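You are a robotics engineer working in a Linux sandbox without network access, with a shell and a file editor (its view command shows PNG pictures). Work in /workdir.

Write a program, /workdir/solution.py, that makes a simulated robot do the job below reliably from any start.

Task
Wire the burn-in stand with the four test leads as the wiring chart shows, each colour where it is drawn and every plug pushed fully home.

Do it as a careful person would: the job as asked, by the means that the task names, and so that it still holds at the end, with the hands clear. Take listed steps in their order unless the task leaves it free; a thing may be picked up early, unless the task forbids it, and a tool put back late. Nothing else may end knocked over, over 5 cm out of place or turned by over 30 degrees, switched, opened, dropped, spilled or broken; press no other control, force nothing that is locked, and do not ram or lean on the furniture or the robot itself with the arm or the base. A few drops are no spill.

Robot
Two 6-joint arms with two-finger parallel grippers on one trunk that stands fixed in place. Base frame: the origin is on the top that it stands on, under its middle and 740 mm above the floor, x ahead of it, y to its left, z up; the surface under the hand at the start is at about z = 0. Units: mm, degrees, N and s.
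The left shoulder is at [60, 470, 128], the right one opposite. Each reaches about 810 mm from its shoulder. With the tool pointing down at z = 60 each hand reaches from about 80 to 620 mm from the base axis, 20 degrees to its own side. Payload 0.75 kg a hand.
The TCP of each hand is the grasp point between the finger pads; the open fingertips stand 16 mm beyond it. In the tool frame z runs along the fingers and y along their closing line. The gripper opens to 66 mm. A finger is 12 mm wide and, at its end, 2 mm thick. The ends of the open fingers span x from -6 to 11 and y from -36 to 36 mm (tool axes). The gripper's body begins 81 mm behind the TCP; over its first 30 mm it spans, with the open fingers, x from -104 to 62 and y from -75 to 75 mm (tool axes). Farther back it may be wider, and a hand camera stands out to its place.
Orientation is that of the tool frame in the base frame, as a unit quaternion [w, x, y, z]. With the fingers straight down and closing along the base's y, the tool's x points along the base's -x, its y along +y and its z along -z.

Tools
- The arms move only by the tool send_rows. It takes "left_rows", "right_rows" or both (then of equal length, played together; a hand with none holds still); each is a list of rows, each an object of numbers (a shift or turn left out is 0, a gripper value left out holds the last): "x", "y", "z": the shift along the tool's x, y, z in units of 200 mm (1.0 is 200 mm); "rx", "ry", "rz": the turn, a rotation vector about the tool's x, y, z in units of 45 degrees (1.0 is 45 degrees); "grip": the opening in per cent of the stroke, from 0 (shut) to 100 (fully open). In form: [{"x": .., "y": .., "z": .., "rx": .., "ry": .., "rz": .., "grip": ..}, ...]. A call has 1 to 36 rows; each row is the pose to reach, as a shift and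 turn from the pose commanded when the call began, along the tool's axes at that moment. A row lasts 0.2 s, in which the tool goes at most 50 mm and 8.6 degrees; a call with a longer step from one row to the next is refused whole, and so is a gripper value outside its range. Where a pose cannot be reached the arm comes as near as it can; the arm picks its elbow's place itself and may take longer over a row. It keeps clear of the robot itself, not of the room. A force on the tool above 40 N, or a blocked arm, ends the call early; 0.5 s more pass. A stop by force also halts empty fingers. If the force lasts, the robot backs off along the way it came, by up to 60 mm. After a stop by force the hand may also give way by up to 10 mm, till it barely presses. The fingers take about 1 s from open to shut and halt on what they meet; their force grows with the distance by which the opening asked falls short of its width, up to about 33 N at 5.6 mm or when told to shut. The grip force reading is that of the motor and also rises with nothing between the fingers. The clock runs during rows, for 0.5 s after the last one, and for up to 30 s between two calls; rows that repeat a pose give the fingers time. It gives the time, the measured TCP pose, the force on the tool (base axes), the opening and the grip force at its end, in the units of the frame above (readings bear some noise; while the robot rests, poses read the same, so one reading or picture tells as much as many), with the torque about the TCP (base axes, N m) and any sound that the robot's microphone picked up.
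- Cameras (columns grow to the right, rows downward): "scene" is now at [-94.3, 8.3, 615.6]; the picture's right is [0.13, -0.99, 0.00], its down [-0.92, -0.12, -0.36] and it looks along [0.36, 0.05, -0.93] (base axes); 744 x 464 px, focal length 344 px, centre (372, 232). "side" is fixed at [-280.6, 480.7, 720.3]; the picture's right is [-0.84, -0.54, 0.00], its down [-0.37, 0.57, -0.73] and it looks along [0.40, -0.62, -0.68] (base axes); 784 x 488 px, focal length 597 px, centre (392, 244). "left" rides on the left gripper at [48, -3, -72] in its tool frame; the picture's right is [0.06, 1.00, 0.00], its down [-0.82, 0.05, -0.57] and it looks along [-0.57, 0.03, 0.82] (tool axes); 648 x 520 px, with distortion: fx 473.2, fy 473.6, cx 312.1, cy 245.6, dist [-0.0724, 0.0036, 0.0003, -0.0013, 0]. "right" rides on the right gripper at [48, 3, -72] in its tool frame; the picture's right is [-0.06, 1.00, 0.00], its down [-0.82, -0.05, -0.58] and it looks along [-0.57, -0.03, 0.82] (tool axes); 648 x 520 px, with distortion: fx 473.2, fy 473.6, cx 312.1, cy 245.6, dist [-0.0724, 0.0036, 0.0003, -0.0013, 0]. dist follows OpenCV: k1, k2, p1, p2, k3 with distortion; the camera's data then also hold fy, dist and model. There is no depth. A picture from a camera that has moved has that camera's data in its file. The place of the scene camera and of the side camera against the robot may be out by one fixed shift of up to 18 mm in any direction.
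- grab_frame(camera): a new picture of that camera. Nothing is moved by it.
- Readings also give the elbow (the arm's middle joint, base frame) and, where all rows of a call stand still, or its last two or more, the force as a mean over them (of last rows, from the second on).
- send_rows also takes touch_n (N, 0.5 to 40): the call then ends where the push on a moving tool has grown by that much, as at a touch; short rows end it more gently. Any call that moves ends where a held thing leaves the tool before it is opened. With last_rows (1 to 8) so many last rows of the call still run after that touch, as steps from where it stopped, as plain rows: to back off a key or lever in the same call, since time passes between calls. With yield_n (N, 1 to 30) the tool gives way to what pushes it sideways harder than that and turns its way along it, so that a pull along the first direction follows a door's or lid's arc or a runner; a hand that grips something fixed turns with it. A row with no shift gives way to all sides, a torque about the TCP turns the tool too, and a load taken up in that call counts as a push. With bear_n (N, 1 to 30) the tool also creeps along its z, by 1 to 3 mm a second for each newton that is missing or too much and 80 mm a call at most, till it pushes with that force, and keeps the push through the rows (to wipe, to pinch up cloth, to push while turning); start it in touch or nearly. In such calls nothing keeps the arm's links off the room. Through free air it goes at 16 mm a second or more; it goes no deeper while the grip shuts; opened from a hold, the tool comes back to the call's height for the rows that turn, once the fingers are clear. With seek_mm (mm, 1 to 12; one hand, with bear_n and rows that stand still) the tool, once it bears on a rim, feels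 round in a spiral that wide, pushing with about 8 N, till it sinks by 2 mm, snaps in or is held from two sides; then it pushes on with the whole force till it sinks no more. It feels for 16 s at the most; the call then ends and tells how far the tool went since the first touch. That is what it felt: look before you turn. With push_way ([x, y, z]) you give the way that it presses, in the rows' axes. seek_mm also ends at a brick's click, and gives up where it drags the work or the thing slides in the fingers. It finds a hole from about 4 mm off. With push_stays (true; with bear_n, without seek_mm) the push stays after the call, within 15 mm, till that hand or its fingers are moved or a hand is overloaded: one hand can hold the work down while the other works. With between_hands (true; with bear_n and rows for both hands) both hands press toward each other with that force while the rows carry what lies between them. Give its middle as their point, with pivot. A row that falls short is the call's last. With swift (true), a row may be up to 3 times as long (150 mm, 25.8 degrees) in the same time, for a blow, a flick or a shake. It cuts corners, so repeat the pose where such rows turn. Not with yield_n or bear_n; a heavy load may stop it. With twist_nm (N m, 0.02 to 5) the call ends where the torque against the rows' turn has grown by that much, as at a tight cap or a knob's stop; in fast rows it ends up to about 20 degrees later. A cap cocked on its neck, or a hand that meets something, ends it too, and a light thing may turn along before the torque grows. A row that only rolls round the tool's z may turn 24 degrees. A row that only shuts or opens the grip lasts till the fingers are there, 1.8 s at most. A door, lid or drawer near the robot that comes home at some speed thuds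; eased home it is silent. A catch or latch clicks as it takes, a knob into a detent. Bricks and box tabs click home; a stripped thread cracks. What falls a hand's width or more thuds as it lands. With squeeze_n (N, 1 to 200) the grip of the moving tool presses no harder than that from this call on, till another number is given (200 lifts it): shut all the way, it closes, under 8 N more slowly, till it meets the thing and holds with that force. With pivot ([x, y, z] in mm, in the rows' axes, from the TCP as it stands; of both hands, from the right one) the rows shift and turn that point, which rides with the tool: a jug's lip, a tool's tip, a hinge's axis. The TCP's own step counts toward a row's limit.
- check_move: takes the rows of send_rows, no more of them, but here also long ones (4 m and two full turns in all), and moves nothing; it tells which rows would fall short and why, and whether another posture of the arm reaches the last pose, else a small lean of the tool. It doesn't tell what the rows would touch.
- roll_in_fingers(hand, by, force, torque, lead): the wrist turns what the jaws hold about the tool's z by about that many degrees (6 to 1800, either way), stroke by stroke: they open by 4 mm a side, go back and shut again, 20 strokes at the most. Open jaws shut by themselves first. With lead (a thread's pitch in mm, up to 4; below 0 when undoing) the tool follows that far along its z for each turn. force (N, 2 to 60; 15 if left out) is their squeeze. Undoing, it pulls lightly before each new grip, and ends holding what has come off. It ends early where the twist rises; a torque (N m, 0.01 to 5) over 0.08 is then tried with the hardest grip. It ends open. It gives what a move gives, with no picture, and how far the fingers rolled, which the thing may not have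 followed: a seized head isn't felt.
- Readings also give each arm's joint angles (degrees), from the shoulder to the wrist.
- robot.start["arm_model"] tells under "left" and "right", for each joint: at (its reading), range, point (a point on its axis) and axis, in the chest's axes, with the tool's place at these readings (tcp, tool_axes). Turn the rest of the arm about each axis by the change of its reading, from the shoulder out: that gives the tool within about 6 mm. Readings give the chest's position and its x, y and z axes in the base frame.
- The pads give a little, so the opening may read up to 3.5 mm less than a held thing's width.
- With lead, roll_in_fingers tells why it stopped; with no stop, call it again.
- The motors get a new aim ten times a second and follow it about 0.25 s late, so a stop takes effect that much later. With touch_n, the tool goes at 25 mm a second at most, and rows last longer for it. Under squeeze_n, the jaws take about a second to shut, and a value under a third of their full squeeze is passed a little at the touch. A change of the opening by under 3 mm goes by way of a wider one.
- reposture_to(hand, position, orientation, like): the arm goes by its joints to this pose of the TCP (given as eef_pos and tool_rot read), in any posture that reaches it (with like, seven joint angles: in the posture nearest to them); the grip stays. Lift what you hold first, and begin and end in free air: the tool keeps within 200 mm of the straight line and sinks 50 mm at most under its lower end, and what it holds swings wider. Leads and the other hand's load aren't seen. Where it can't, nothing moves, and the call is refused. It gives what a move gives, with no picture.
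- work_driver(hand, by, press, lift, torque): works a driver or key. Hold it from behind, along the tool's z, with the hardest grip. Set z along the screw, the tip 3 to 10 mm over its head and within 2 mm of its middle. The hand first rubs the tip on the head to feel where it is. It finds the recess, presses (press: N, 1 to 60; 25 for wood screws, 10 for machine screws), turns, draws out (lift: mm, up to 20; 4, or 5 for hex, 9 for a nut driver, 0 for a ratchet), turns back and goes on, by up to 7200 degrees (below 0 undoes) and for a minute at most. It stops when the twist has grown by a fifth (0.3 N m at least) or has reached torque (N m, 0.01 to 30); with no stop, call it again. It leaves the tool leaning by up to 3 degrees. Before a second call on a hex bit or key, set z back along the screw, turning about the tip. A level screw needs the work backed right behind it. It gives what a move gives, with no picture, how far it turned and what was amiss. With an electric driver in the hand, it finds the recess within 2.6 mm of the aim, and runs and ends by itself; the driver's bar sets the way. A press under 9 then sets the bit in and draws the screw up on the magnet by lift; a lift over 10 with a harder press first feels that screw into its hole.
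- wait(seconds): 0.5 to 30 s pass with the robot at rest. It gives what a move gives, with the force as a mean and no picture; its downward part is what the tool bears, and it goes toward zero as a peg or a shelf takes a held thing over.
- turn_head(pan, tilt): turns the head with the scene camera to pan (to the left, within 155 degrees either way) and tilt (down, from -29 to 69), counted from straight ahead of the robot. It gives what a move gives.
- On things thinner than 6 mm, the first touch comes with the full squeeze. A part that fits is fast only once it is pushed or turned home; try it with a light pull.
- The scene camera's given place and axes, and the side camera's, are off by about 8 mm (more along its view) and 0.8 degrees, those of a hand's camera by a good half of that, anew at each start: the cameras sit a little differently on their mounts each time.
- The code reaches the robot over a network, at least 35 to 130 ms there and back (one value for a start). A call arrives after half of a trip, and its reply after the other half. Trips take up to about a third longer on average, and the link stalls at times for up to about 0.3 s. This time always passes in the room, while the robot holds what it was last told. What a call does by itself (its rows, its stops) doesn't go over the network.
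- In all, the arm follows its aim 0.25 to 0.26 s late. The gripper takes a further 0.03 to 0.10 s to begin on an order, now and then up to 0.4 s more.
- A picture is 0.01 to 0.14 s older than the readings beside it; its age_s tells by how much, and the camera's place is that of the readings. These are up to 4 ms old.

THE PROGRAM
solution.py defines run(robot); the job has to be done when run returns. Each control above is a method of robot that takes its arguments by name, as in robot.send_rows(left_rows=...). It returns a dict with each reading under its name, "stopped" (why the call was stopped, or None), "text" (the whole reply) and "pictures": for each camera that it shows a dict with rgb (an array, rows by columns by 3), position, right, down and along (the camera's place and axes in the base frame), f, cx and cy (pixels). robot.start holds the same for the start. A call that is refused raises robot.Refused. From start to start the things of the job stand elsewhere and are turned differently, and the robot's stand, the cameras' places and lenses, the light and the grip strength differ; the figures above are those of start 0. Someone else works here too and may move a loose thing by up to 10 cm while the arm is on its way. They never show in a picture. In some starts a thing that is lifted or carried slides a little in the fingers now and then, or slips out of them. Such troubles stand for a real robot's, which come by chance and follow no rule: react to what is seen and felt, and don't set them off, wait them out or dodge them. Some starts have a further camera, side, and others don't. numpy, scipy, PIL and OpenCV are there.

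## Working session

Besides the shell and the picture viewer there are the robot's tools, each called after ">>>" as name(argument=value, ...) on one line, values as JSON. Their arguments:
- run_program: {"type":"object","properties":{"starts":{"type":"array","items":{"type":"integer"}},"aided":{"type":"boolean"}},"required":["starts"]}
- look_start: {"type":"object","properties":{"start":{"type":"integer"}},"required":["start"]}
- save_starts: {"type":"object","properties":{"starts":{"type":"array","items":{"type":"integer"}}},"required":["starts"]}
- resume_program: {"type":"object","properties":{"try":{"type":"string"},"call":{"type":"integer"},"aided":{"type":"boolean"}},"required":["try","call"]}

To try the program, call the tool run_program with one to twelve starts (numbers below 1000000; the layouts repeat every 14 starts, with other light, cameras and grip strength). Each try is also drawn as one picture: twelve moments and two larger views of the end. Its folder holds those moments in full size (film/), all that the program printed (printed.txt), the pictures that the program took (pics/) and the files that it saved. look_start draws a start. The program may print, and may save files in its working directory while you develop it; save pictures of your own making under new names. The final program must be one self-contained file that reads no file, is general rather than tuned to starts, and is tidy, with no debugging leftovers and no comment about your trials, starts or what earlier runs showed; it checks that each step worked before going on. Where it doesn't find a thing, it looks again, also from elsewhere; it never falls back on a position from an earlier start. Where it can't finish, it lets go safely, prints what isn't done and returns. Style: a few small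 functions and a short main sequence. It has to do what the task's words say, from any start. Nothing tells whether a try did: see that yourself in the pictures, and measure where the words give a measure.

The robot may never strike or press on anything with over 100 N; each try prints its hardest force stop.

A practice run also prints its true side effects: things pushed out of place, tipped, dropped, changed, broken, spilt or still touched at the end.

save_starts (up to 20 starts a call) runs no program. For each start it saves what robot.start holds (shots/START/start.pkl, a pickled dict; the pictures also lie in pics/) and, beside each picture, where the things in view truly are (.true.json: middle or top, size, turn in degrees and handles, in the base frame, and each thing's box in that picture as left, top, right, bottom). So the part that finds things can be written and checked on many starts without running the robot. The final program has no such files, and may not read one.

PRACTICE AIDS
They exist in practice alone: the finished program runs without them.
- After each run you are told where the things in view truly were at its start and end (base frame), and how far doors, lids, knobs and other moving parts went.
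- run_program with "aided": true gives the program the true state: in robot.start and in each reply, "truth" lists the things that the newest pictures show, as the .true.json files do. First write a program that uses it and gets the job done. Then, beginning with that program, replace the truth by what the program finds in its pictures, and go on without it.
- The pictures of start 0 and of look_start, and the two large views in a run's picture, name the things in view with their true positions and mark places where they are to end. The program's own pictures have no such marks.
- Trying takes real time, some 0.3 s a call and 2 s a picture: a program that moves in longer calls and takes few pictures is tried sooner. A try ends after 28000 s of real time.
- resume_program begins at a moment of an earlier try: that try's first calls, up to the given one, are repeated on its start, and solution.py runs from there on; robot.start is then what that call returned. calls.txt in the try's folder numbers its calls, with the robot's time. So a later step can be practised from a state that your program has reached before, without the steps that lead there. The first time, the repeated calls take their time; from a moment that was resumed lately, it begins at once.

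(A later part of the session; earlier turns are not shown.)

>>> run_program(starts=[0,1,2,3,4,5,6,7,8,9,10,11])

```text
start 0: the program ran to its end; ended at 39 s after 32 calls; force stops 0; side effects: none; picture: runs/010_start0/film.png
truly, at the start (base frame, mm): black test lead middle [-8.0, 187.0, 3.0]; black plug middle [118.0, 217.0, 7.0], turned -92.0 degrees; black plug middle [116.0, 147.0, 7.0], turned -92.0 degrees; red test lead middle [109.0, -100.0, 3.0]; red plug middle [190.0, 2.0, 7.0], turned -54.0 degrees; red plug middle [232.0, -55.0, 7.0], turned -54.0 degrees; blue test lead middle [70.0, -202.0, 3.0]; blue plug middle [188.0, -141.0, 7.0], turned -77.0 degrees; blue plug middle [196.0, -208.0, 7.0], turned -81.0 degrees; yellow test lead middle [99.0, -275.0, 4.0]; yellow plug middle [223.0, -260.0, 7.0], turned -98.0 degrees; yellow plug middle [221.0, -328.0, 7.0], turned -102.0 degrees; wiring chart middle [531.0, -139.0, 133.0], turned -93.0 degrees
truly, at the end (base frame, mm): black test lead middle [-8.0, 187.0, 3.0]; black plug middle [118.0, 217.0, 7.0], turned -92.0 degrees; black plug middle [116.0, 147.0, 7.0], turned -92.0 degrees; red test lead middle [109.0, -100.0, 3.0]; red plug middle [190.0, 2.0, 7.0], turned -54.0 degrees; red plug middle [232.0, -55.0, 7.0], turned -54.0 degrees; blue test lead middle [70.0, -202.0, 3.0]; blue plug middle [188.0, -141.0, 7.0], turned -77.0 degrees; blue plug middle [196.0, -208.0, 7.0], turned -81.0 degrees; yellow test lead middle [99.0, -275.0, 4.0]; yellow plug middle [223.0, -260.0, 7.0], turned -98.0 degrees; yellow plug middle [221.0, -328.0, 7.0], turned -102.0 degrees
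go left [280 450 300] err [-0.1  1.1 -2.4] [-0.8  0.2  0.2] F [3.0, -0.9, 0.2] None t 3.2 []
go right [ 280 -450  300] err [ 1.   1.9 -0.6] [0.  0.2 0.1] F [2.5, 0.9, 0.9] None t 5.0 []
go left [150 320 170] err [1.4 0.4 1.5] [ 0.2 -1.1 -0.4] F [0.5, 0.0, 1.4] None t 7.2 []
go left [150 160 170] err [-0.5  3.8 -1.9] [0.6 0.7 0.1] F [-1.2, 3.1, -0.5] None t 9.1 []
go left [150   0 170] err [ 1.1 -0.2  0.2] [ 0.  -0.1  0.1] F [-1.8, 5.0, -0.6] None t 11.0 []
go left [170   0 300] err [-3.4 -4.9 -5.1] [0.6 0.1 0.1] F [0.9, 2.2, -2.0] None t 13.7 []
go left [140   0 125] err [ 0.6 -0.1  6.5] [-0.7 -0.2 -0.1] F [-0.2, -2.0, -0.1] None t 15.6 []
go left [140 160 125] err [ 2.  -1.4 -3.6] [0.3 0.3 0.1] F [0.2, -2.9, 0.2] None t 17.5 []
go left [140 320 125] err [-1.3 -3.4 -0.4] [-1.  -0.4 -0.2] F [0.8, -2.7, -0.8] None t 19.4 []
go left [280 450 300] err [-1.1  4.3 -2.9] [-0.3  0.6  0.1] F [-1.1, 0.6, -2.3] None t 21.9 []
go right [ 150 -320  170] err [ 4.8 -3.5  5.4] [ 0.2 -1.1 -0. ] F [0.9, -0.9, 2.0] None t 24.1 []
go right [ 150 -160  170] err [-3.5 -1.1 -6.7] [-0.9  0.4 -0.1] F [-1.3, -2.9, -0.6] None t 26.0 []
go right [150   0 170] err [-0.7 -2.3 -0.2] [-0.2 -0.1  0.2] F [-1.5, -4.7, -1.0] None t 27.9 []
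go right [170   0 300] err [ 0.5  5.5 -5.5] [-0.5 -0.1  0.1] F [-0.3, -3.2, -0.9] None t 30.6 []
go right [140   0 125] err [-0.8  1.9  5.2] [ 0.7 -0.1 -0.2] F [0.3, 2.6, 2.2] None t 32.5 []
go right [ 140 -160  125] err [-1.2 -1.5 -1.2] [-0.1  0.1  0.1] F [-0.4, 3.4, 0.9] None t 34.4 []
go right [ 140 -320  125] err [3.6 4.4 1.2] [ 1.  -0.1  0.2] F [0.7, 2.5, 0.6] None t 36.3 []
go right [ 280 -450  300] err [-3.  -6.4 -2.7] [ 0.   1.  -0.1] F [-2.4, 0.0, -2.4] None t 38.9 []

start 1: the program ran to its end; ended at 39 s after 32 calls; force stops 0; side effects: none; picture: runs/010_start1/film.png
truly, at the start (base frame, mm): black test lead middle [17.0, 273.0, 3.0]; black plug middle [146.0, 295.0, 7.0], turned -96.0 degrees; black plug middle [139.0, 226.0, 7.0], turned -96.0 degrees; red test lead middle [97.0, 183.0, 3.0]; red plug middle [229.0, 180.0, 7.0], turned -110.0 degrees; red plug middle [205.0, 114.0, 7.0], turned -110.0 degrees; blue test lead middle [71.0, -121.0, 3.0]; blue plug middle [185.0, -59.0, 7.0], turned -77.0 degrees; blue plug middle [201.0, -127.0, 7.0], turned -77.0 degrees; yellow test lead middle [84.0, -279.0, 3.0]; yellow plug middle [188.0, -201.0, 7.0], turned -69.0 degrees; yellow plug middle [213.0, -266.0, 7.0], turned -69.0 degrees; wiring chart middle [514.0, -23.0, 133.0], turned -88.0 degrees
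truly, at the end (base frame, mm): black test lead middle [17.0, 273.0, 3.0]; black plug middle [146.0, 295.0, 7.0], turned -96.0 degrees; black plug middle [139.0, 226.0, 7.0], turned -96.0 degrees; red test lead middle [97.0, 183.0, 3.0]; red plug middle [229.0, 180.0, 7.0], turned -110.0 degrees; red plug middle [205.0, 114.0, 7.0], turned -110.0 degrees; blue test lead middle [71.0, -121.0, 3.0]; blue plug middle [185.0, -59.0, 7.0], turned -77.0 degrees; blue plug middle [201.0, -127.0, 7.0], turned -77.0 degrees; yellow test lead middle [84.0, -279.0, 3.0]; yellow plug middle [188.0, -201.0, 7.0], turned -69.0 degrees; yellow plug middle [213.0, -266.0, 7.0], turned -69.0 degrees
go left [280 450 300] err [ 0.7  0.  -1.8] [-0.3  0.5  0.2] F [2.5, 0.3, 2.1] None t 2.2 []
go right [ 280 -450  300] err [ 2.5 -0.7 -4.3] [1.1 0.  0. ] F [2.4, 0.6, 1.6] None t 5.5 []
go left [150 320 170] err [1.8 0.7 2.4] [-0.  -1.3 -0.2] F [1.4, -0.2, 1.4] None t 7.7 []
go left [150 160 170] err [-0.8  2.4 -3.3] [0.5 0.5 0.2] F [-1.2, 2.7, -0.3] None t 9.6 []
go left [150   0 170] err [ 1.2 -1.8 -0.3] [ 0.2  0.  -0. ] F [-1.5, 4.2, -0.8] None t 11.4 []
go left [170   0 300] err [ -2.3  -4.2 -11.5] [ 1.2  0.2 -0.1] F [0.2, -4.1, 0.1] None t 14.1 []
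go left [140   0 125] err [ 0.5 -0.6  5.8] [-0.8 -0.5 -0.2] F [0.4, -1.8, 0.1] None t 16.0 []
go left [140 160 125] err [-1.3 -1.4  1.1] [-0.4  0.2  0.1] F [0.2, -2.4, -0.9] None t 17.8 []
go left [140 320 125] err [ 0.4 -0.9  1.3] [-0.8 -0.2  0.1] F [0.6, -2.3, -0.3] None t 19.7 []
go left [280 450 300] err [ 0.   2.  -2.6] [-0.1  0.5  0.1] F [-1.4, -0.3, -1.8] None t 22.1 []
go right [ 150 -320  170] err [ 0.4 -1.5  2.7] [-0.1 -1.  -0.1] F [0.9, 0.4, 1.8] None t 24.3 []
go right [ 150 -160  170] err [-1.5 -4.1 -5. ] [-0.9  0.5  0.3] F [-1.9, -2.3, 0.3] None t 26.2 []
go right [150   0 170] err [ 1.1  3.  -0.3] [-0.4  0.  -0.4] F [-1.8, -5.1, -1.9] None t 28.1 []
go right [170   0 300] err [ -1.    3.8 -12.5] [-1.3  0.1  0.2] F [0.7, 1.3, -2.4] None t 30.7 []
go right [140   0 125] err [1.7 2.7 9.3] [ 1.4 -0.5  0.2] F [0.5, 2.9, 0.9] None t 32.6 []
go right [ 140 -160  125] err [-3.   0.  -0.4] [ 0.3  0.6 -0.3] F [-0.5, 3.7, 0.7] None t 34.4 []
go right [ 140 -320  125] err [1.3 1.3 3.8] [ 0.8 -0.2  0.1] F [0.7, 2.6, -1.2] None t 36.3 []
go right [ 280 -450  300] err [-0.5 -2.2 -4.6] [0.  0.5 0. ] F [-2.4, 0.3, -3.5] None t 38.8 []

start 2: the program ran to its end; ended at 36 s after 32 calls; force stops 0; side effects: none; picture: runs/010_start2/film.png
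truly, at the start (base frame, mm): black test lead middle [-8.0, 153.0, 3.0]; black plug middle [97.0, 229.0, 7.0], turned -70.0 degrees; black plug middle [122.0, 163.0, 7.0], turned -70.0 degrees; red test lead middle [116.0, 196.0, 6.0]; red plug middle [246.0, 192.0, 7.0], turned -109.0 degrees; red plug middle [223.0, 126.0, 7.0], turned -109.0 degrees; blue test lead middle [74.0, -82.0, 3.0]; blue plug middle [202.0, -56.0, 7.0], turned -94.0 degrees; blue plug middle [197.0, -126.0, 7.0], turned -94.0 degrees; yellow test lead middle [103.0, -219.0, 3.0]; yellow plug middle [232.0, -227.0, 7.0], turned -109.0 degrees; yellow plug middle [209.0, -293.0, 7.0], turned -109.0 degrees; wiring chart middle [524.0, 49.0, 133.0], turned -89.0 degrees
truly, at the end (base frame, mm): black test lead middle [-8.0, 153.0, 3.0]; black plug middle [97.0, 229.0, 7.0], turned -70.0 degrees; black plug middle [122.0, 163.0, 7.0], turned -70.0 degrees; red test lead middle [116.0, 196.0, 6.0]; red plug middle [246.0, 192.0, 7.0], turned -109.0 degrees; red plug middle [223.0, 126.0, 7.0], turned -109.0 degrees; blue test lead middle [74.0, -82.0, 3.0]; blue plug middle [202.0, -56.0, 7.0], turned -94.0 degrees; blue plug middle [197.0, -126.0, 7.0], turned -94.0 degrees; yellow test lead middle [103.0, -219.0, 3.0]; yellow plug middle [232.0, -227.0, 7.0], turned -109.0 degrees; yellow plug middle [209.0, -293.0, 7.0], turned -109.0 degrees
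go left [280 450 300] err [ 4.3  1.2 -0.4] [ 0.  -0.5  0.1] F [1.9, -0.7, 1.3] None t 1.4 []
go right [ 280 -450  300] err [ 1.6 -0.7  0.3] [-0.2  0.3  0.1] F [2.2, -0.2, 2.6] None t 2.6 []
go left [150 320 170] err [-2.  -0.5  1.6] [ 0.1 -0.4 -0. ] F [0.5, 0.4, 2.2] None t 4.8 []
go left [150 160 170] err [ 2.  -0.2 -2.7] [ 0.6 -0.1  0. ] F [-1.5, 3.1, -0.7] None t 6.6 []
go left [150   0 170] err [-3.7  1.5  0.6] [ 0.3 -0.2 -0.2] F [-1.5, 2.6, -0.5] None t 8.5 []
go left [170   0 300] err [-0.3 -3.2 -5.7] [ 0.3  0.6 -0.1] F [-0.9, 1.9, -1.2] None t 11.1 []
go left [140   0 125] err [ 0.6 -1.5  4.3] [-0.6 -0.5  0.4] F [0.5, -0.7, 1.1] None t 12.9 []
go left [140 160 125] err [-0.6 -2.2 -3.8] [ 0.5  0.2 -0.2] F [0.4, -3.9, 0.4] None t 14.8 []
go left [140 320 125] err [-1.8  2.   1.5] [-1.1 -0.1  0.1] F [-0.3, -1.5, 0.2] None t 16.7 []
go left [280 450 300] err [ 1.1  4.  -3.8] [-0.2  0.5  0.1] F [-1.3, -0.5, -2.3] None t 19.1 []
go right [ 150 -320  170] err [ 3.6  0.  -0.7] [ 0. -1.  0.] F [-0.7, 0.7, 2.1] None t 21.3 []
go right [ 150 -160  170] err [-1.4 -1.6 -3.4] [-0.6  0.1 -0. ] F [-1.6, -2.9, -0.7] None t 23.1 []
go right [150   0 170] err [ 0.6  1.1 -0.1] [-0.1 -0.3 -0.1] F [-1.3, -4.9, -1.9] None t 25.0 []
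go right [170   0 300] err [-1.6  2.3 -1.3] [-0.5  0.6  0.1] F [0.8, -2.1, -1.0] None t 27.6 []
go right [140   0 125] err [3.2 2.3 9.2] [ 0.8 -0.5  0. ] F [-0.2, 0.7, 1.6] None t 29.7 []
go right [ 140 -160  125] err [-1.6 -2.2 -8.9] [-0.7  0.3  0.1] F [-0.4, 3.2, 0.2] None t 31.5 []
go right [ 140 -320  125] err [-0.8  2.4 -1.2] [ 1.1 -0.2 -0.4] F [-0.3, 2.0, 0.5] None t 33.4 []
go right [ 280 -450  300] err [-0.5  0.7 -1. ] [0.1 0.6 0.3] F [-1.8, -0.6, -1.4] None t 35.8 []

start 3: the program ran to its end; ended at 39 s after 32 calls; force stops 0; side effects: none; picture: runs/010_start3/film.png
truly, at the start (base frame, mm): black test lead middle [65.0, 292.0, 3.0]; black plug middle [178.0, 356.0, 7.0], turned -76.0 degrees; black plug middle [195.0, 288.0, 7.0], turned -76.0 degrees; red test lead middle [80.0, 151.0, 3.0]; red plug middle [199.0, 204.0, 7.0], turned -82.0 degrees; red plug middle [209.0, 135.0, 7.0], turned -82.0 degrees; blue test lead middle [63.0, -67.0, 3.0]; blue plug middle [177.0, -3.0, 7.0], turned -76.0 degrees; blue plug middle [194.0, -70.0, 7.0], turned -76.0 degrees; yellow test lead middle [103.0, -234.0, 3.0]; yellow plug middle [233.0, -245.0, 7.0], turned -110.0 degrees; yellow plug middle [209.0, -310.0, 7.0], turned -110.0 degrees; wiring chart middle [507.0, 122.0, 133.0], turned -93.0 degrees
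truly, at the end (base frame, mm): black test lead middle [65.0, 292.0, 3.0]; black plug middle [178.0, 356.0, 7.0], turned -76.0 degrees; black plug middle [195.0, 288.0, 7.0], turned -76.0 degrees; red test lead middle [80.0, 151.0, 3.0]; red plug middle [199.0, 204.0, 7.0], turned -82.0 degrees; red plug middle [209.0, 135.0, 7.0], turned -82.0 degrees; blue test lead middle [63.0, -67.0, 3.0]; blue plug middle [177.0, -3.0, 7.0], turned -76.0 degrees; blue plug middle [194.0, -70.0, 7.0], turned -76.0 degrees; yellow test lead middle [103.0, -234.0, 3.0]; yellow plug middle [233.0, -245.0, 7.0], turned -110.0 degrees; yellow plug middle [209.0, -310.0, 7.0], turned -110.0 degrees
go left [280 450 300] err [ 2.8 -0.9 -0.2] [-0.2 -0.2 -0.1] F [3.0, 0.1, 1.7] None t 2.0 []
go right [ 280 -450  300] err [ 2.  -0.5 -6. ] [ 1.1 -0.1 -0.1] F [2.6, 0.4, 1.5] None t 5.3 []
go left [150 320 170] err [-1.9  1.3  2.3] [ 0.2 -0.6  0.3] F [1.3, 0.5, 1.3] None t 7.5 []
go left [150 160 170] err [-0.1  0.5 -3.2] [ 0.8  0.3 -0. ] F [-2.2, 2.5, -0.4] None t 9.3 []
go left [150   0 170] err [ 1.3 -0.9  0. ] [-0.3  0.  -0.3] F [-1.2, 3.7, -1.9] None t 11.2 []
go left [170   0 300] err [-2.6 -1.9 -6.5] [1.1 0.3 0.3] F [-0.1, -0.9, -0.4] None t 13.8 []
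go left [140   0 125] err [ 0.1 -1.1  6.3] [-0.4 -0.6 -0.3] F [0.7, -3.4, 0.8] None t 15.6 []
go left [140 160 125] err [-1.8 -1.6 -3.4] [-0.3  0.3 -0.1] F [0.4, -3.6, 1.2] None t 17.5 []
go left [140 320 125] err [ 0.  -1.7  1.5] [-0.8 -0.1  0.1] F [0.7, -2.5, 0.4] None t 19.5 []
go left [280 450 300] err [-0.8  3.5 -4.4] [-0.6  0.7  0.1] F [-1.5, -0.2, -0.8] None t 21.9 []
go right [ 150 -320  170] err [ 0.4 -2.5  2.7] [-0.2 -1.1  0.2] F [0.3, -0.5, 1.9] None t 24.1 []
go right [ 150 -160  170] err [-0.8 -3.5 -4.1] [-0.5  0.4 -0.2] F [-1.6, -2.7, -0.8] None t 25.9 []
go right [150   0 170] err [0.6 2.  0. ] [ 0.  -0.2  0.2] F [-1.0, -4.4, -1.3] None t 27.8 []
go right [170   0 300] err [-1.4  4.2 -6. ] [-1.2  0.6 -0. ] F [-0.3, -0.9, -0.3] None t 30.5 []
go right [140   0 125] err [0.8 3.5 3.7] [ 0.7 -0.2  0.2] F [-0.4, 2.3, 0.4] None t 32.3 []
go right [ 140 -160  125] err [-0.2 -2.6  0.2] [ 0.4  0.1 -0.1] F [0.2, 3.1, -0.3] None t 34.2 []
go right [ 140 -320  125] err [0.7 3.  1.1] [ 0.8 -0.4 -0.1] F [0.5, 1.7, 0.5] None t 36.1 []
go right [ 280 -450  300] err [-0.3 -1.2 -1.8] [0.  0.7 0. ] F [-1.1, 0.7, -1.1] None t 38.7 []

start 4: the program ran to its end; ended at 38 s after 32 calls; force stops 0; side effects: none; picture: runs/010_start4/film.png
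truly, at the start (base frame, mm): black test lead middle [85.0, 307.0, 3.0]; black plug middle [215.0, 319.0, 7.0], turned -101.0 degrees; black plug middle [202.0, 250.0, 7.0], turned -101.0 degrees; red test lead middle [34.0, 86.0, 3.0]; red plug middle [160.0, 119.0, 7.0], turned -91.0 degrees; red plug middle [159.0, 49.0, 7.0], turned -91.0 degrees; blue test lead middle [102.0, -107.0, 3.0]; blue plug middle [215.0, -67.0, 7.0], turned -73.0 degrees; blue plug middle [235.0, -134.0, 7.0], turned -73.0 degrees; yellow test lead middle [-1.0, -149.0, 3.0]; yellow plug middle [126.0, -178.0, 7.0], turned -118.0 degrees; yellow plug middle [93.0, -239.0, 7.0], turned -118.0 degrees; wiring chart middle [527.0, 29.0, 133.0], turned -92.0 degrees
truly, at the end (base frame, mm): black test lead middle [85.0, 307.0, 3.0]; black plug middle [215.0, 319.0, 7.0], turned -101.0 degrees; black plug middle [202.0, 250.0, 7.0], turned -101.0 degrees; red test lead middle [34.0, 86.0, 3.0]; red plug middle [160.0, 119.0, 7.0], turned -91.0 degrees; red plug middle [159.0, 49.0, 7.0], turned -91.0 degrees; blue test lead middle [102.0, -107.0, 3.0]; blue plug middle [215.0, -67.0, 7.0], turned -73.0 degrees; blue plug middle [235.0, -134.0, 7.0], turned -73.0 degrees; yellow test lead middle [-1.0, -149.0, 3.0]; yellow plug middle [126.0, -178.0, 7.0], turned -118.0 degrees; yellow plug middle [93.0, -239.0, 7.0], turned -118.0 degrees
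go left [280 450 300] err [ 1.6 -1.2  0.8] [-0.2  0.  -0.1] F [2.5, -0.1, 1.2] None t 2.0 []
go right [ 280 -450  300] err [ 3.  -0.6 -0.8] [-0.2  0.5  0.1] F [1.9, 0.3, 1.6] None t 3.2 []
go left [150 320 170] err [ 1.4  2.7 -0.3] [ 0.2 -1.   0.1] F [-0.3, -0.3, 1.4] None t 5.5 []
go left [150 160 170] err [-3.2  3.9 -1.8] [ 0.6  0.5 -0.4] F [-1.5, 2.7, -0.3] None t 7.5 []
go left [150   0 170] err [ 3.9 -3.   1.3] [ 0.  -0.2  0.1] F [-1.7, 4.8, -1.7] None t 9.4 []
go left [170   0 300] err [-1.6 -2.7 -6.8] [0.6 0.4 0.3] F [0.0, -0.3, -0.6] None t 12.2 []
go left [140   0 125] err [ 0.9 -2.1  5.3] [-0.4 -0.6 -0.3] F [0.0, -2.2, -0.2] None t 14.2 []
go left [140 160 125] err [-2.3 -0.1 -3.1] [0.2 0.3 0. ] F [0.9, -2.7, -0.4] None t 16.1 []
go left [140 320 125] err [ 3.1 -2.6  1.7] [-1.2 -0.1  0.4] F [0.9, -2.5, 0.3] None t 18.1 []
go left [280 450 300] err [-0.1  3.3 -4.8] [-0.2  0.5  0. ] F [-1.3, -0.7, -1.9] None t 20.7 []
go right [ 150 -320  170] err [1.2 0.1 3.8] [-0.2 -1.3 -0.2] F [0.4, 0.6, 2.0] None t 22.9 []
go right [ 150 -160  170] err [-1.7 -4.4 -5.2] [-0.6  0.1  0.5] F [-0.6, -2.0, -0.4] None t 24.9 []
go right [150   0 170] err [ 2.6  4.2 -0.1] [-0.  -0.1 -0.2] F [-1.6, -4.9, -1.2] None t 26.9 []
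go right [170   0 300] err [-1.1  4.6 -7.8] [-0.8  0.4 -0. ] F [-0.6, 0.3, -1.4] None t 29.8 []
go right [140   0 125] err [-0.4 -1.2  5.3] [ 0.6 -0.4  0.2] F [0.0, 3.9, 1.4] None t 31.8 []
go right [ 140 -160  125] err [ 1.7  2.3 -0.4] [ 0.1  0.3 -0.3] F [0.4, 3.3, 0.3] None t 33.8 []
go right [ 140 -320  125] err [-0.5 -0.8  2. ] [ 1.  -0.1  0. ] F [-0.1, 3.0, 0.9] None t 35.8 []
go right [ 280 -450  300] err [-1.  -2.1 -3.7] [0.1 0.5 0. ] F [-1.3, 0.6, -2.4] None t 38.4 []

start 5: the program ran to its end; ended at 37 s after 32 calls; force stops 0; side effects: none; picture: runs/010_start5/film.png
truly, at the start (base frame, mm): black test lead middle [35.0, 249.0, 3.0]; black plug middle [156.0, 200.0, 7.0], turned -128.0 degrees; black plug middle [113.0, 144.0, 7.0], turned -128.0 degrees; red test lead middle [52.0, 72.0, 3.0]; red plug middle [173.0, 24.0, 7.0], turned -127.0 degrees; red plug middle [131.0, -31.0, 7.0], turned -127.0 degrees; blue test lead middle [44.0, -216.0, 4.0]; blue plug middle [161.0, -160.0, 7.0], turned -80.0 degrees; blue plug middle [174.0, -229.0, 7.0], turned -81.0 degrees; yellow test lead middle [-9.0, -272.0, 3.0]; yellow plug middle [120.0, -286.0, 7.0], turned -110.0 degrees; yellow plug middle [94.0, -351.0, 7.0], turned -112.0 degrees; wiring chart middle [528.0, -126.0, 133.0], turned -88.0 degrees
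truly, at the end (base frame, mm): black test lead middle [35.0, 249.0, 3.0]; black plug middle [156.0, 200.0, 7.0], turned -128.0 degrees; black plug middle [113.0, 144.0, 7.0], turned -128.0 degrees; red test lead middle [52.0, 72.0, 3.0]; red plug middle [173.0, 24.0, 7.0], turned -127.0 degrees; red plug middle [131.0, -31.0, 7.0], turned -127.0 degrees; blue test lead middle [44.0, -216.0, 4.0]; blue plug middle [161.0, -160.0, 7.0], turned -80.0 degrees; blue plug middle [174.0, -229.0, 7.0], turned -81.0 degrees; yellow test lead middle [-9.0, -272.0, 3.0]; yellow plug middle [120.0, -286.0, 7.0], turned -110.0 degrees; yellow plug middle [94.0, -351.0, 7.0], turned -112.0 degrees
go left [280 450 300] err [1.8 1.  0.1] [ 0.1  0.  -0.1] F [2.0, -0.9, 1.8] None t 1.6 []
go right [ 280 -450  300] err [0.6 1.3 0.4] [ 0.5  0.1 -0.1] F [3.1, 0.3, 2.1] None t 3.4 []
go left [150 320 170] err [1.8 0.1 0.8] [ 0.  -1.1  0.2] F [0.2, 0.6, 1.4] None t 5.5 []
go left [150 160 170] err [-2.   2.  -2.2] [ 0.3  0.4 -0.2] F [-1.3, 2.5, -2.1] None t 7.4 []
go left [150   0 170] err [-1.8 -2.3 -1.2] [0.5 0.  0.1] F [-2.5, 5.3, -1.2] None t 9.2 []
go left [170   0 300] err [ -1.2  -3.9 -12.7] [ 1.5  0.3 -0.3] F [-0.5, -0.9, -1.0] None t 11.9 []
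go left [140   0 125] err [ 4.3 -2.4 11.5] [-1.3 -0.5  0. ] F [0.9, -2.6, 0.7] None t 13.8 []
go left [140 160 125] err [-1.8  0.2 -2.2] [0.3 0.3 0.2] F [0.5, -2.1, 0.4] None t 15.6 []
go left [140 320 125] err [-0.9 -0.9 -0.7] [-0.9 -0.4 -0. ] F [0.5, -1.6, 0.0] None t 17.5 []
go left [280 450 300] err [ 1.2  2.  -4.1] [-0.3  0.7  0. ] F [-2.2, 0.1, -2.3] None t 19.9 []
go right [ 150 -320  170] err [ 1.2 -3.4 -0.2] [-0.2 -1.  -0.1] F [0.5, 0.2, 0.7] None t 22.1 []
go right [ 150 -160  170] err [-1.1 -4.4 -4.2] [-0.9  0.1  0.1] F [-1.5, -2.9, -0.5] None t 24.0 []
go right [150   0 170] err [1.9 2.6 0.5] [ 0.1 -0.1  0.1] F [-1.4, -4.5, -1.3] None t 25.8 []
go right [170   0 300] err [-1.9  5.6 -8.4] [-1.2  0.4  0.3] F [-0.4, -1.1, -1.6] None t 28.5 []
go right [140   0 125] err [0.3 0.3 8.3] [ 1.  -0.5 -0.2] F [-0.5, 2.6, 0.6] None t 30.4 []
go right [ 140 -160  125] err [ 0.9  2.4 -3.3] [ 0.   0.2 -0.2] F [0.6, 4.2, 0.0] None t 32.2 []
go right [ 140 -320  125] err [1.2 1.2 1.7] [ 1.  -0.4  0.2] F [-0.1, 2.0, 0.4] None t 34.1 []
go right [ 280 -450  300] err [-0.3 -3.6 -1.5] [ 0.3  0.7 -0.1] F [-2.5, -0.5, -1.7] None t 36.5 []

start 6: the program ran to its end; ended at 39 s after 32 calls; force stops 0; side effects: none; picture: runs/010_start6/film.png
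truly, at the start (base frame, mm): black test lead middle [76.0, 275.0, 3.0]; black plug middle [202.0, 310.0, 7.0], turned -90.0 degrees; black plug middle [202.0, 240.0, 7.0], turned -90.0 degrees; red test lead middle [69.0, 85.0, 3.0]; red plug middle [198.0, 102.0, 7.0], turned -98.0 degrees; red plug middle [189.0, 33.0, 7.0], turned -98.0 degrees; blue test lead middle [108.0, -106.0, 3.0]; blue plug middle [202.0, -17.0, 7.0], turned -62.0 degrees; blue plug middle [235.0, -79.0, 7.0], turned -62.0 degrees; yellow test lead middle [19.0, -278.0, 3.0]; yellow plug middle [132.0, -214.0, 7.0], turned -76.0 degrees; yellow plug middle [149.0, -282.0, 7.0], turned -76.0 degrees; wiring chart middle [528.0, 78.0, 133.0], turned -91.0 degrees
truly, at the end (base frame, mm): black test lead middle [76.0, 275.0, 3.0]; black plug middle [202.0, 310.0, 7.0], turned -90.0 degrees; black plug middle [202.0, 240.0, 7.0], turned -90.0 degrees; red test lead middle [69.0, 85.0, 3.0]; red plug middle [198.0, 102.0, 7.0], turned -98.0 degrees; red plug middle [189.0, 33.0, 7.0], turned -98.0 degrees; blue test lead middle [108.0, -106.0, 3.0]; blue plug middle [202.0, -17.0, 7.0], turned -62.0 degrees; blue plug middle [235.0, -79.0, 7.0], turned -62.0 degrees; yellow test lead middle [19.0, -278.0, 3.0]; yellow plug middle [132.0, -214.0, 7.0], turned -76.0 degrees; yellow plug middle [149.0, -282.0, 7.0], turned -76.0 degrees
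go left [280 450 300] err [ 1.3 -0.3  0.4] [0.  0.1 0.2] F [2.5, 0.4, 2.7] None t 1.8 []
go right [ 280 -450  300] err [ 2.3 -0.6 -4.5] [1.1 0.  0. ] F [1.7, -0.3, 1.1] None t 5.2 []
go left [150 320 170] err [-1.5  1.3  2.5] [-0.2 -0.8 -0.3] F [0.1, 0.4, 1.0] None t 7.4 []
go left [150 160 170] err [ 1.6  2.9 -6.3] [0.8 0.1 0.1] F [-0.7, 2.7, -0.3] None t 9.3 []
go left [150   0 170] err [ 0.3 -2.1  0.2] [ 0.2 -0.1 -0.2] F [-1.7, 4.5, -1.5] None t 11.3 []
go left [170   0 300] err [ -1.1  -4.6 -10.5] [ 1.2  0.4 -0.1] F [0.5, -2.2, 0.4] None t 14.0 []
go left [140   0 125] err [1.2 0.4 7.7] [-1.1 -0.8  0.1] F [-0.3, -3.0, 0.7] None t 15.9 []
go left [140 160 125] err [ 0.8 -0.9  1. ] [-0.4  0.3  0.3] F [0.5, -3.3, -0.3] None t 17.8 []
go left [140 320 125] err [-1.4 -1.7  2.1] [-0.9  0.3 -0. ] F [0.4, -2.2, 0.9] None t 19.7 []
go left [280 450 300] err [-1.2 -0.8 -2.5] [0.  0.5 0. ] F [-2.1, -0.2, -3.3] None t 22.2 []
go right [ 150 -320  170] err [ 1.  -3.4  1.4] [-0.4 -0.9  0.2] F [1.2, -0.7, 1.4] None t 24.4 []
go right [ 150 -160  170] err [-1.7 -2.8 -3.4] [-0.6  0.4 -0.1] F [-0.9, -3.0, -0.2] None t 26.3 []
go right [150   0 170] err [4.  3.3 1.6] [-0.2 -0.2  0. ] F [-1.1, -5.0, -0.6] None t 28.2 []
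go right [170   0 300] err [ -2.8   4.1 -10. ] [-1.   0.3  0. ] F [0.1, -0.1, -1.3] None t 30.9 []
go right [140   0 125] err [1.3 1.6 6.8] [ 0.9 -0.2  0. ] F [-0.2, 3.5, 1.0] None t 32.8 []
go right [ 140 -160  125] err [-2.8 -0.6 -1.6] [-0.2  0.1 -0.3] F [0.3, 2.9, 0.3] None t 34.7 []
go right [ 140 -320  125] err [2.5 2.6 1.9] [ 1.  -0.   0.3] F [0.4, 2.6, 0.3] None t 36.6 []
go right [ 280 -450  300] err [-3.5 -4.3 -2.9] [ 0.2  0.5 -0.1] F [-1.8, 0.9, -2.4] None t 39.1 []

start 7: the program ran to its end; ended at 38 s after 32 calls; force stops 0; side effects: none; picture: runs/010_start7/film.png
truly, at the start (base frame, mm): black test lead middle [-27.0, 133.0, 2.0]; black plug middle [68.0, 222.0, 7.0], turned -62.0 degrees; black plug middle [101.0, 160.0, 7.0], turned -62.0 degrees; red test lead middle [108.0, -82.0, 3.0]; red plug middle [204.0, 7.0, 7.0], turned -63.0 degrees; red plug middle [235.0, -56.0, 7.0], turned -63.0 degrees; blue test lead middle [19.0, -92.0, 4.0]; blue plug middle [145.0, -59.0, 7.0], turned -90.0 degrees; blue plug middle [144.0, -127.0, 7.0], turned -96.0 degrees; yellow test lead middle [58.0, -214.0, 3.0]; yellow plug middle [187.0, -227.0, 7.0], turned -111.0 degrees; yellow plug middle [162.0, -292.0, 7.0], turned -111.0 degrees; wiring chart middle [542.0, -64.0, 133.0], turned -90.0 degrees
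truly, at the end (base frame, mm): black test lead middle [-27.0, 133.0, 2.0]; black plug middle [68.0, 222.0, 7.0], turned -62.0 degrees; black plug middle [101.0, 160.0, 7.0], turned -62.0 degrees; red test lead middle [108.0, -82.0, 3.0]; red plug middle [204.0, 7.0, 7.0], turned -63.0 degrees; red plug middle [235.0, -56.0, 7.0], turned -63.0 degrees; blue test lead middle [19.0, -92.0, 4.0]; blue plug middle [145.0, -59.0, 7.0], turned -90.0 degrees; blue plug middle [144.0, -127.0, 7.0], turned -96.0 degrees; yellow test lead middle [58.0, -214.0, 3.0]; yellow plug middle [187.0, -227.0, 7.0], turned -111.0 degrees; yellow plug middle [162.0, -292.0, 7.0], turned -111.0 degrees
go left [280 450 300] err [ 2.7  1.  -0.1] [-0.1 -0.5  0.2] F [1.2, 0.0, 1.3] None t 1.6 []
go right [ 280 -450  300] err [ 3.3 -0.3 -0.8] [ 0.1 -0.1  0.1] F [2.9, -1.1, 1.6] None t 3.7 []
go left [150 320 170] err [-1.   1.5  1.9] [ 0.5 -0.5 -0.1] F [-0.9, 0.0, 1.6] None t 5.9 []
go left [150 160 170] err [-0.4  2.7 -3.3] [ 0.8  0.3 -0.2] F [-0.9, 2.2, -0.5] None t 7.8 []
go left [150   0 170] err [ 1.3 -1.7 -0.2] [-0.1 -0.3 -0.1] F [-0.6, 4.2, -1.5] None t 9.8 []
go left [170   0 300] err [-2.1 -4.1 -6.7] [0.8 0.4 0.2] F [-0.5, 1.1, -1.3] None t 12.6 []
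go left [140   0 125] err [ 1.5 -0.8  4.2] [-0.3 -0.4 -0.3] F [-0.1, -3.6, 1.4] None t 14.6 []
go left [140 160 125] err [-1.2  0.  -1.5] [-0.1 -0.  -0. ] F [-0.5, -3.3, -0.8] None t 16.5 []
go left [140 320 125] err [-0.1 -1.9  1.9] [-1.3 -0.   0. ] F [0.5, -2.1, 0.1] None t 18.5 []
go left [280 450 300] err [-1.   1.3 -3.2] [0.  0.5 0.3] F [-1.9, -0.9, -2.2] None t 21.1 []
go right [ 150 -320  170] err [ 1.8 -1.6  2.7] [ 0.  -1.1  0. ] F [-0.1, -0.5, 2.1] None t 23.3 []
go right [ 150 -160  170] err [-1.6 -0.3 -4. ] [-0.8  0.5  0. ] F [-1.2, -2.0, -1.4] None t 25.3 []
go right [150   0 170] err [0.2 0.6 0.3] [-0.1 -0.1  0. ] F [-1.4, -4.1, -0.8] None t 27.2 []
go right [170   0 300] err [ -0.6   2.9 -10.5] [-1.2  0.3  0.2] F [0.0, -0.4, -2.2] None t 30.0 []
go right [140   0 125] err [0.2 1.8 9.9] [ 1.2 -0.7  0.1] F [-0.6, 1.8, 1.5] None t 31.9 []
go right [ 140 -160  125] err [-0.2  1.8 -1.5] [ 0.   0.7 -0.2] F [0.1, 3.8, 0.5] None t 33.9 []
go right [ 140 -320  125] err [-0.2  0.9  0.3] [ 1.  -0.2  0. ] F [0.3, 2.8, 0.0] None t 35.8 []
go right [ 280 -450  300] err [-1.6 -1.3 -2.9] [-0.2  0.5 -0.1] F [-1.0, -0.5, -2.4] None t 38.4 []

start 8: the program ran to its end; ended at 37 s after 32 calls; force stops 0; side effects: none; picture: runs/010_start8/film.png
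truly, at the start (base frame, mm): black test lead middle [101.0, 299.0, 3.0]; black plug middle [218.0, 356.0, 7.0], turned -80.0 degrees; black plug middle [231.0, 287.0, 7.0], turned -80.0 degrees; red test lead middle [27.0, 108.0, 4.0]; red plug middle [156.0, 88.0, 7.0], turned -114.0 degrees; red plug middle [127.0, 24.0, 7.0], turned -115.0 degrees; blue test lead middle [93.0, 50.0, 3.0]; blue plug middle [223.0, 38.0, 7.0], turned -111.0 degrees; blue plug middle [198.0, -27.0, 7.0], turned -111.0 degrees; yellow test lead middle [45.0, -116.0, 3.0]; yellow plug middle [168.0, -157.0, 7.0], turned -124.0 degrees; yellow plug middle [129.0, -215.0, 7.0], turned -124.0 degrees; wiring chart middle [523.0, 89.0, 133.0], turned -92.0 degrees
truly, at the end (base frame, mm): black test lead middle [101.0, 299.0, 3.0]; black plug middle [218.0, 356.0, 7.0], turned -80.0 degrees; black plug middle [231.0, 287.0, 7.0], turned -80.0 degrees; red test lead middle [27.0, 108.0, 4.0]; red plug middle [156.0, 88.0, 7.0], turned -114.0 degrees; red plug middle [127.0, 24.0, 7.0], turned -115.0 degrees; blue test lead middle [93.0, 50.0, 3.0]; blue plug middle [223.0, 38.0, 7.0], turned -111.0 degrees; blue plug middle [198.0, -27.0, 7.0], turned -111.0 degrees; yellow test lead middle [45.0, -116.0, 3.0]; yellow plug middle [168.0, -157.0, 7.0], turned -124.0 degrees; yellow plug middle [129.0, -215.0, 7.0], turned -124.0 degrees
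go left [280 450 300] err [ 2.8 -1.  -1.3] [ 0.   0.1 -0.2] F [2.5, -0.7, 0.8] None t 1.4 []
go right [ 280 -450  300] err [ 2.2 -0.7 -0.3] [-0.2  0.6  0.1] F [1.9, 0.5, 1.3] None t 2.6 []
go left [150 320 170] err [1.8 2.6 3.9] [-0.1 -0.8  0. ] F [0.6, 0.6, 2.5] None t 4.8 []
go left [150 160 170] err [-1.2  1.1 -4.8] [ 0.8  0.1 -0.2] F [-0.8, 2.8, -0.5] None t 6.7 []
go left [150   0 170] err [ 3.  -1.  -0.9] [0.4 0.  0.4] F [-1.7, 3.7, -1.2] None t 8.7 []
go left [170   0 300] err [ -1.9  -4.6 -10.1] [1.1 0.2 0. ] F [0.1, 0.6, -1.4] None t 11.4 []
go left [140   0 125] err [ 0.6 -0.8  7.5] [-1.  -0.4 -0.3] F [0.5, 0.9, -0.2] None t 13.5 []
go left [140 160 125] err [-1.5 -1.4 -0.3] [-0.2  0.3 -0. ] F [0.7, -3.3, -0.4] None t 15.4 []
go left [140 320 125] err [ 0.1 -0.7  1.7] [-1.  -0.2  0.2] F [-0.2, -2.6, 1.5] None t 17.3 []
go left [280 450 300] err [-0.1  1.7 -3.3] [0.1 0.8 0.1] F [-2.5, 0.7, -1.0] None t 19.8 []
go right [ 150 -320  170] err [ 1.4 -0.6  2.1] [ 0.  -1.2  0. ] F [-0.5, -0.4, 0.9] None t 22.0 []
go right [ 150 -160  170] err [-1.1 -3.8 -3.7] [-1.   0.3  0.1] F [-0.3, -3.0, -0.9] None t 23.9 []
go right [150   0 170] err [2.1 4.5 1. ] [ 0.3 -0.3 -0.2] F [-1.5, -5.2, -2.1] None t 25.9 []
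go right [170   0 300] err [ -1.    3.5 -12.1] [-1.4  0.4  0.1] F [0.3, 2.2, 0.6] None t 28.6 []
go right [140   0 125] err [ 0.4  1.4 11.4] [ 1.2 -0.6 -0.3] F [0.2, 1.9, 1.6] None t 30.5 []
go right [ 140 -160  125] err [-0.4  1.  -3.3] [-0.2  0.3  0.1] F [0.7, 3.4, 0.3] None t 32.4 []
go right [ 140 -320  125] err [1.9 1.9 2.1] [ 0.9 -0.1  0.1] F [-0.2, 2.6, 0.9] None t 34.3 []
go right [ 280 -450  300] err [-0.9 -3.2 -4.6] [ 0.5  0.5 -0.1] F [-2.2, 1.3, -2.0] None t 36.9 []

start 9: the program ran to its end; ended at 36 s after 32 calls; force stops 0; side effects: none; picture: runs/010_start9/film.png
truly, at the start (base frame, mm): black test lead middle [58.0, 289.0, 3.0]; black plug middle [182.0, 327.0, 7.0], turned -89.0 degrees; black plug middle [184.0, 257.0, 7.0], turned -89.0 degrees; red test lead middle [29.0, 117.0, 3.0]; red plug middle [160.0, 118.0, 7.0], turned -105.0 degrees; red plug middle [141.0, 50.0, 7.0], turned -105.0 degrees; blue test lead middle [87.0, -170.0, 3.0]; blue plug middle [169.0, -69.0, 7.0], turned -55.0 degrees; blue plug middle [209.0, -126.0, 7.0], turned -55.0 degrees; yellow test lead middle [94.0, -302.0, 3.0]; yellow plug middle [191.0, -216.0, 7.0], turned -64.0 degrees; yellow plug middle [222.0, -279.0, 7.0], turned -64.0 degrees; wiring chart middle [545.0, 122.0, 133.0], turned -90.0 degrees
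truly, at the end (base frame, mm): black test lead middle [58.0, 289.0, 3.0]; black plug middle [182.0, 327.0, 7.0], turned -89.0 degrees; black plug middle [184.0, 257.0, 7.0], turned -89.0 degrees; red test lead middle [29.0, 117.0, 3.0]; red plug middle [160.0, 118.0, 7.0], turned -105.0 degrees; red plug middle [141.0, 50.0, 7.0], turned -105.0 degrees; blue test lead middle [87.0, -170.0, 3.0]; blue plug middle [169.0, -69.0, 7.0], turned -55.0 degrees; blue plug middle [209.0, -126.0, 7.0], turned -55.0 degrees; yellow test lead middle [94.0, -302.0, 3.0]; yellow plug middle [191.0, -216.0, 7.0], turned -64.0 degrees; yellow plug middle [222.0, -279.0, 7.0], turned -64.0 degrees
go left [280 450 300] err [ 8.  -1.   1.2] [-0.2 -0.2  0.2] F [1.3, 0.1, 0.7] None t 1.6 []
go right [ 280 -450  300] err [ 0.4 -1.1  1.5] [0.  0.5 0.3] F [1.8, -0.4, 2.0] None t 2.7 []
go left [150 320 170] err [-6.8  2.6  2.4] [-0.  -0.7 -0.2] F [0.1, 0.3, 0.8] None t 4.9 []
go left [150 160 170] err [-0.8  4.1 -5. ] [ 0.8  0.4 -0. ] F [-0.3, 2.6, -0.2] None t 6.7 []
go left [150   0 170] err [-1.5 -5.3 -1.8] [ 0.2 -0.1 -0. ] F [-0.7, 1.5, -0.8] None t 8.6 []
go left [170   0 300] err [ 1.6 -2.8 -7.7] [0.8 0.2 0. ] F [1.4, -2.8, -0.3] None t 11.2 []
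go left [140   0 125] err [1.4 0.9 8.6] [-0.5 -0.2 -0.1] F [-0.5, -2.8, 0.5] None t 13.1 []
go left [140 160 125] err [ 0.3  0.8 -5.4] [-0.4  0.3  0.2] F [0.3, -2.9, 0.3] None t 14.9 []
go left [140 320 125] err [-1.  -2.4  4. ] [-1.1 -0.2 -0.2] F [0.0, -1.6, 0.4] None t 16.7 []
go left [280 450 300] err [-4.4  2.3  0. ] [-0.1  0.3  0.1] F [-0.5, 0.9, -2.3] None t 19.1 []
go right [ 150 -320  170] err [ 1.5 -0.2 -0.7] [-0.2 -1.3 -0.1] F [0.7, 0.4, 1.1] None t 21.4 []
go right [ 150 -160  170] err [ 4.2 -2.9 -1.8] [-0.6  0.7 -0.1] F [-1.9, -3.3, -1.4] None t 23.2 []
go right [150   0 170] err [-0.1  0.9 -1.5] [-0.1 -0.2 -0.4] F [-1.9, -3.8, -0.7] None t 25.1 []
go right [170   0 300] err [-2.8  5.2 -5.4] [-1.2  0.1  0.6] F [0.2, -0.4, -1.8] None t 27.7 []
go right [140   0 125] err [1.9 5.2 8.6] [ 1.6 -0.5 -0.1] F [0.3, -0.3, 1.5] None t 29.5 []
go right [ 140 -160  125] err [-0.6 -3.7 -7.5] [-0.5  0.2 -0.2] F [0.8, 2.8, -0.2] None t 31.4 []
go right [ 140 -320  125] err [-1.2  2.9  3.4] [0.8 0.1 0.1] F [0.9, 2.4, 0.5] None t 33.2 []
go right [ 280 -450  300] err [-1.3 -1.  -0.6] [0.  0.3 0. ] F [-1.0, -0.3, -2.4] None t 35.6 []

start 10: the program ran to its end; ended at 37 s after 32 calls; force stops 0; side effects: none; picture: runs/010_start10/film.png
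truly, at the start (base frame, mm): black test lead middle [21.0, 173.0, 3.0]; black plug middle [124.0, 252.0, 7.0], turned -68.0 degrees; black plug middle [150.0, 188.0, 7.0], turned -68.0 degrees; red test lead middle [123.0, 78.0, 3.0]; red plug middle [245.0, 124.0, 7.0], turned -85.0 degrees; red plug middle [251.0, 55.0, 7.0], turned -85.0 degrees; blue test lead middle [76.0, -202.0, 3.0]; blue plug middle [200.0, -163.0, 7.0], turned -88.0 degrees; blue plug middle [203.0, -233.0, 7.0], turned -88.0 degrees; yellow test lead middle [0.0, -287.0, 3.0]; yellow plug middle [129.0, -267.0, 7.0], turned -97.0 degrees; yellow plug middle [120.0, -337.0, 7.0], turned -97.0 degrees
truly, at the end (base frame, mm): black test lead middle [21.0, 173.0, 3.0]; black plug middle [124.0, 252.0, 7.0], turned -68.0 degrees; black plug middle [150.0, 188.0, 7.0], turned -68.0 degrees; red test lead middle [123.0, 78.0, 3.0]; red plug middle [245.0, 124.0, 7.0], turned -85.0 degrees; red plug middle [251.0, 55.0, 7.0], turned -85.0 degrees; blue test lead middle [76.0, -202.0, 3.0]; blue plug middle [200.0, -163.0, 7.0], turned -88.0 degrees; blue plug middle [203.0, -233.0, 7.0], turned -88.0 degrees; yellow test lead middle [0.0, -287.0, 3.0]; yellow plug middle [129.0, -267.0, 7.0], turned -97.0 degrees; yellow plug middle [120.0, -337.0, 7.0], turned -97.0 degrees
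go left [280 450 300] err [1.4 0.7 0.8] [0.2 0.5 0. ] F [2.4, -0.2, 0.9] None t 1.0 []
go right [ 280 -450  300] err [1.7 0.8 0.2] [ 0.1  0.2 -0.1] F [2.0, 1.0, 0.9] None t 2.6 []
go left [150 320 170] err [ 1.1 -1.   0.5] [ 0.  -1.1  0.1] F [0.0, 1.6, 1.2] None t 4.9 []
go left [150 160 170] err [-0.5  3.9 -3.3] [ 0.7  0.1 -0. ] F [-2.5, 1.9, -0.4] None t 6.8 []
go left [150   0 170] err [ 0.9 -1.9 -2. ] [0.1 0.  0.1] F [0.0, 0.1, 0.9] None t 8.8 []
go left [170   0 300] err [-1.8 -3.6 -9.4] [ 1.3  0.4 -0.3] F [0.1, 2.0, -0.7] None t 11.5 []
go left [140   0 125] err [ 1.6 -2.9 11.6] [-1.3 -0.6 -0.1] F [0.1, -2.9, 1.6] None t 13.5 []
go left [140 160 125] err [-2.4  0.4 -4.2] [0.1 0.3 0.1] F [-1.0, -3.2, -0.2] None t 15.4 []
go left [140 320 125] err [ 1.8 -1.7  3. ] [-0.8 -0.4  0.1] F [0.4, -1.1, 0.1] None t 17.4 []
go left [280 450 300] err [-0.9  2.1 -5.9] [-0.2  0.7 -0.1] F [-2.3, -0.2, -2.4] None t 19.9 []
go right [ 150 -320  170] err [ 1.9 -2.4  1.6] [ 0.  -1.1  0. ] F [0.4, -0.3, 1.4] None t 22.2 []
go right [ 150 -160  170] err [-1.5 -2.4 -4.1] [-0.9  0.3  0.2] F [-0.6, -1.9, 0.1] None t 24.1 []
go right [150   0 170] err [ 0.7  2.3 -0.6] [0. 0. 0.] F [-1.7, -4.5, -1.5] None t 26.1 []
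go right [170   0 300] err [-2.4  3.  -7.8] [-0.9  0.4 -0.1] F [-0.1, -1.2, -1.4] None t 28.8 []
go right [140   0 125] err [2.6 2.3 9.5] [ 1.  -0.7  0.3] F [0.2, 2.2, 0.4] None t 30.8 []
go right [ 140 -160  125] err [-1.1  0.3 -3.7] [-0.3  0.3 -0.2] F [0.9, 2.8, 0.0] None t 32.7 []
go right [ 140 -320  125] err [0.2 1.8 1.2] [ 1.  -0.1  0. ] F [0.7, 1.9, 0.8] None t 34.7 []
go right [ 280 -450  300] err [-1.2 -3.4 -3.6] [ 0.2  0.7 -0.3] F [-1.7, 0.6, -1.6] None t 37.2 []

start 11: the program ran to its end; ended at 37 s after 32 calls; force stops 0; side effects: none; picture: runs/010_start11/film.png
truly, at the start (base frame, mm): black test lead middle [65.0, 240.0, 3.0]; black plug middle [195.0, 226.0, 7.0], turned -111.0 degrees; black plug middle [169.0, 161.0, 7.0], turned -111.0 degrees; red test lead middle [45.0, -82.0, 3.0]; red plug middle [144.0, 3.0, 7.0], turned -65.0 degrees; red plug middle [174.0, -61.0, 7.0], turned -65.0 degrees; blue test lead middle [65.0, -242.0, 5.0]; blue plug middle [143.0, -139.0, 7.0], turned -54.0 degrees; blue plug middle [184.0, -195.0, 7.0], turned -54.0 degrees; yellow test lead middle [-33.0, -264.0, 2.0]; yellow plug middle [97.0, -258.0, 7.0], turned -103.0 degrees; yellow plug middle [81.0, -326.0, 7.0], turned -103.0 degrees; wiring chart middle [521.0, -113.0, 133.0], turned -85.0 degrees
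truly, at the end (base frame, mm): black test lead middle [65.0, 240.0, 3.0]; black plug middle [195.0, 226.0, 7.0], turned -111.0 degrees; black plug middle [169.0, 161.0, 7.0], turned -111.0 degrees; red test lead middle [45.0, -82.0, 3.0]; red plug middle [144.0, 3.0, 7.0], turned -65.0 degrees; red plug middle [174.0, -61.0, 7.0], turned -65.0 degrees; blue test lead middle [65.0, -242.0, 5.0]; blue plug middle [143.0, -139.0, 7.0], turned -54.0 degrees; blue plug middle [184.0, -195.0, 7.0], turned -54.0 degrees; yellow test lead middle [-33.0, -264.0, 2.0]; yellow plug middle [97.0, -258.0, 7.0], turned -103.0 degrees; yellow plug middle [81.0, -326.0, 7.0], turned -103.0 degrees
go left [280 450 300] err [ 2.6  2.  -0.2] [ 0.2  0.3 -0.1] F [3.0, -0.4, 2.3] None t 1.2 []
go right [ 280 -450  300] err [ 1.4 -0.1  1.8] [ 0.3  0.3 -0.1] F [2.9, 0.1, 2.6] None t 2.8 []
go left [150 320 170] err [ 0.  -1.7  1.6] [ 0.1 -1.2 -0.1] F [0.7, 0.4, 1.4] None t 5.0 []
go left [150 160 170] err [ 1.   4.3 -3.6] [0.6 0.3 0.2] F [-1.6, 2.5, -1.6] None t 6.9 []
go left [150   0 170] err [ 1.  -4.6  1.7] [0.2 0.  0.2] F [0.8, -0.5, 1.0] None t 8.8 []
go left [170   0 300] err [ -0.3  -3.2 -14. ] [1.3 0.1 0.1] F [0.1, 0.7, -1.9] None t 11.5 []
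go left [140   0 125] err [-1.3 -0.7  8.4] [-0.7 -0.2 -0.5] F [0.1, -4.1, 0.3] None t 13.4 []
go left [140 160 125] err [-0.8 -1.8 -1. ] [-0.2  0.4  0.4] F [1.0, -3.4, 0.2] None t 15.3 []
go left [140 320 125] err [ 1.4 -0.9  0.7] [-1.2 -0.5 -0.3] F [0.2, -2.5, 0.2] None t 17.3 []
go left [280 450 300] err [-2.1  0.6 -3.8] [-0.1  0.7  0. ] F [-0.8, -0.7, -2.9] None t 19.8 []
go right [ 150 -320  170] err [ 1.8 -2.5  1. ] [-0.2 -1.   0.2] F [0.7, 0.8, 1.7] None t 22.0 []
go right [ 150 -160  170] err [-3.2 -4.  -5.4] [-1.   0.1  0.1] F [-1.0, -2.8, -0.3] None t 23.9 []
go right [150   0 170] err [3.5 3.1 1.8] [ 0.4 -0.1  0. ] F [-1.4, -4.6, -1.0] None t 25.8 []
go right [170   0 300] err [-1.3  3.7 -9.1] [-1.2  0.4 -0.2] F [0.1, -0.5, -1.3] None t 28.5 []
go right [140   0 125] err [1.3 2.4 6. ] [ 0.3 -0.7  0.3] F [0.8, 3.5, 1.0] None t 30.4 []
go right [ 140 -160  125] err [-3.3  0.6 -1.4] [0.5 0.3 0.1] F [-0.5, 3.3, 0.9] None t 32.3 []
go right [ 140 -320  125] err [1.7 2.2 1.3] [ 1.3  0.2 -0.2] F [0.5, 1.4, 0.2] None t 34.2 []
go right [ 280 -450  300] err [-2.8 -4.2 -3.8] [-0.2  0.5 -0.2] F [-1.9, 0.5, -2.2] None t 36.8 []
```

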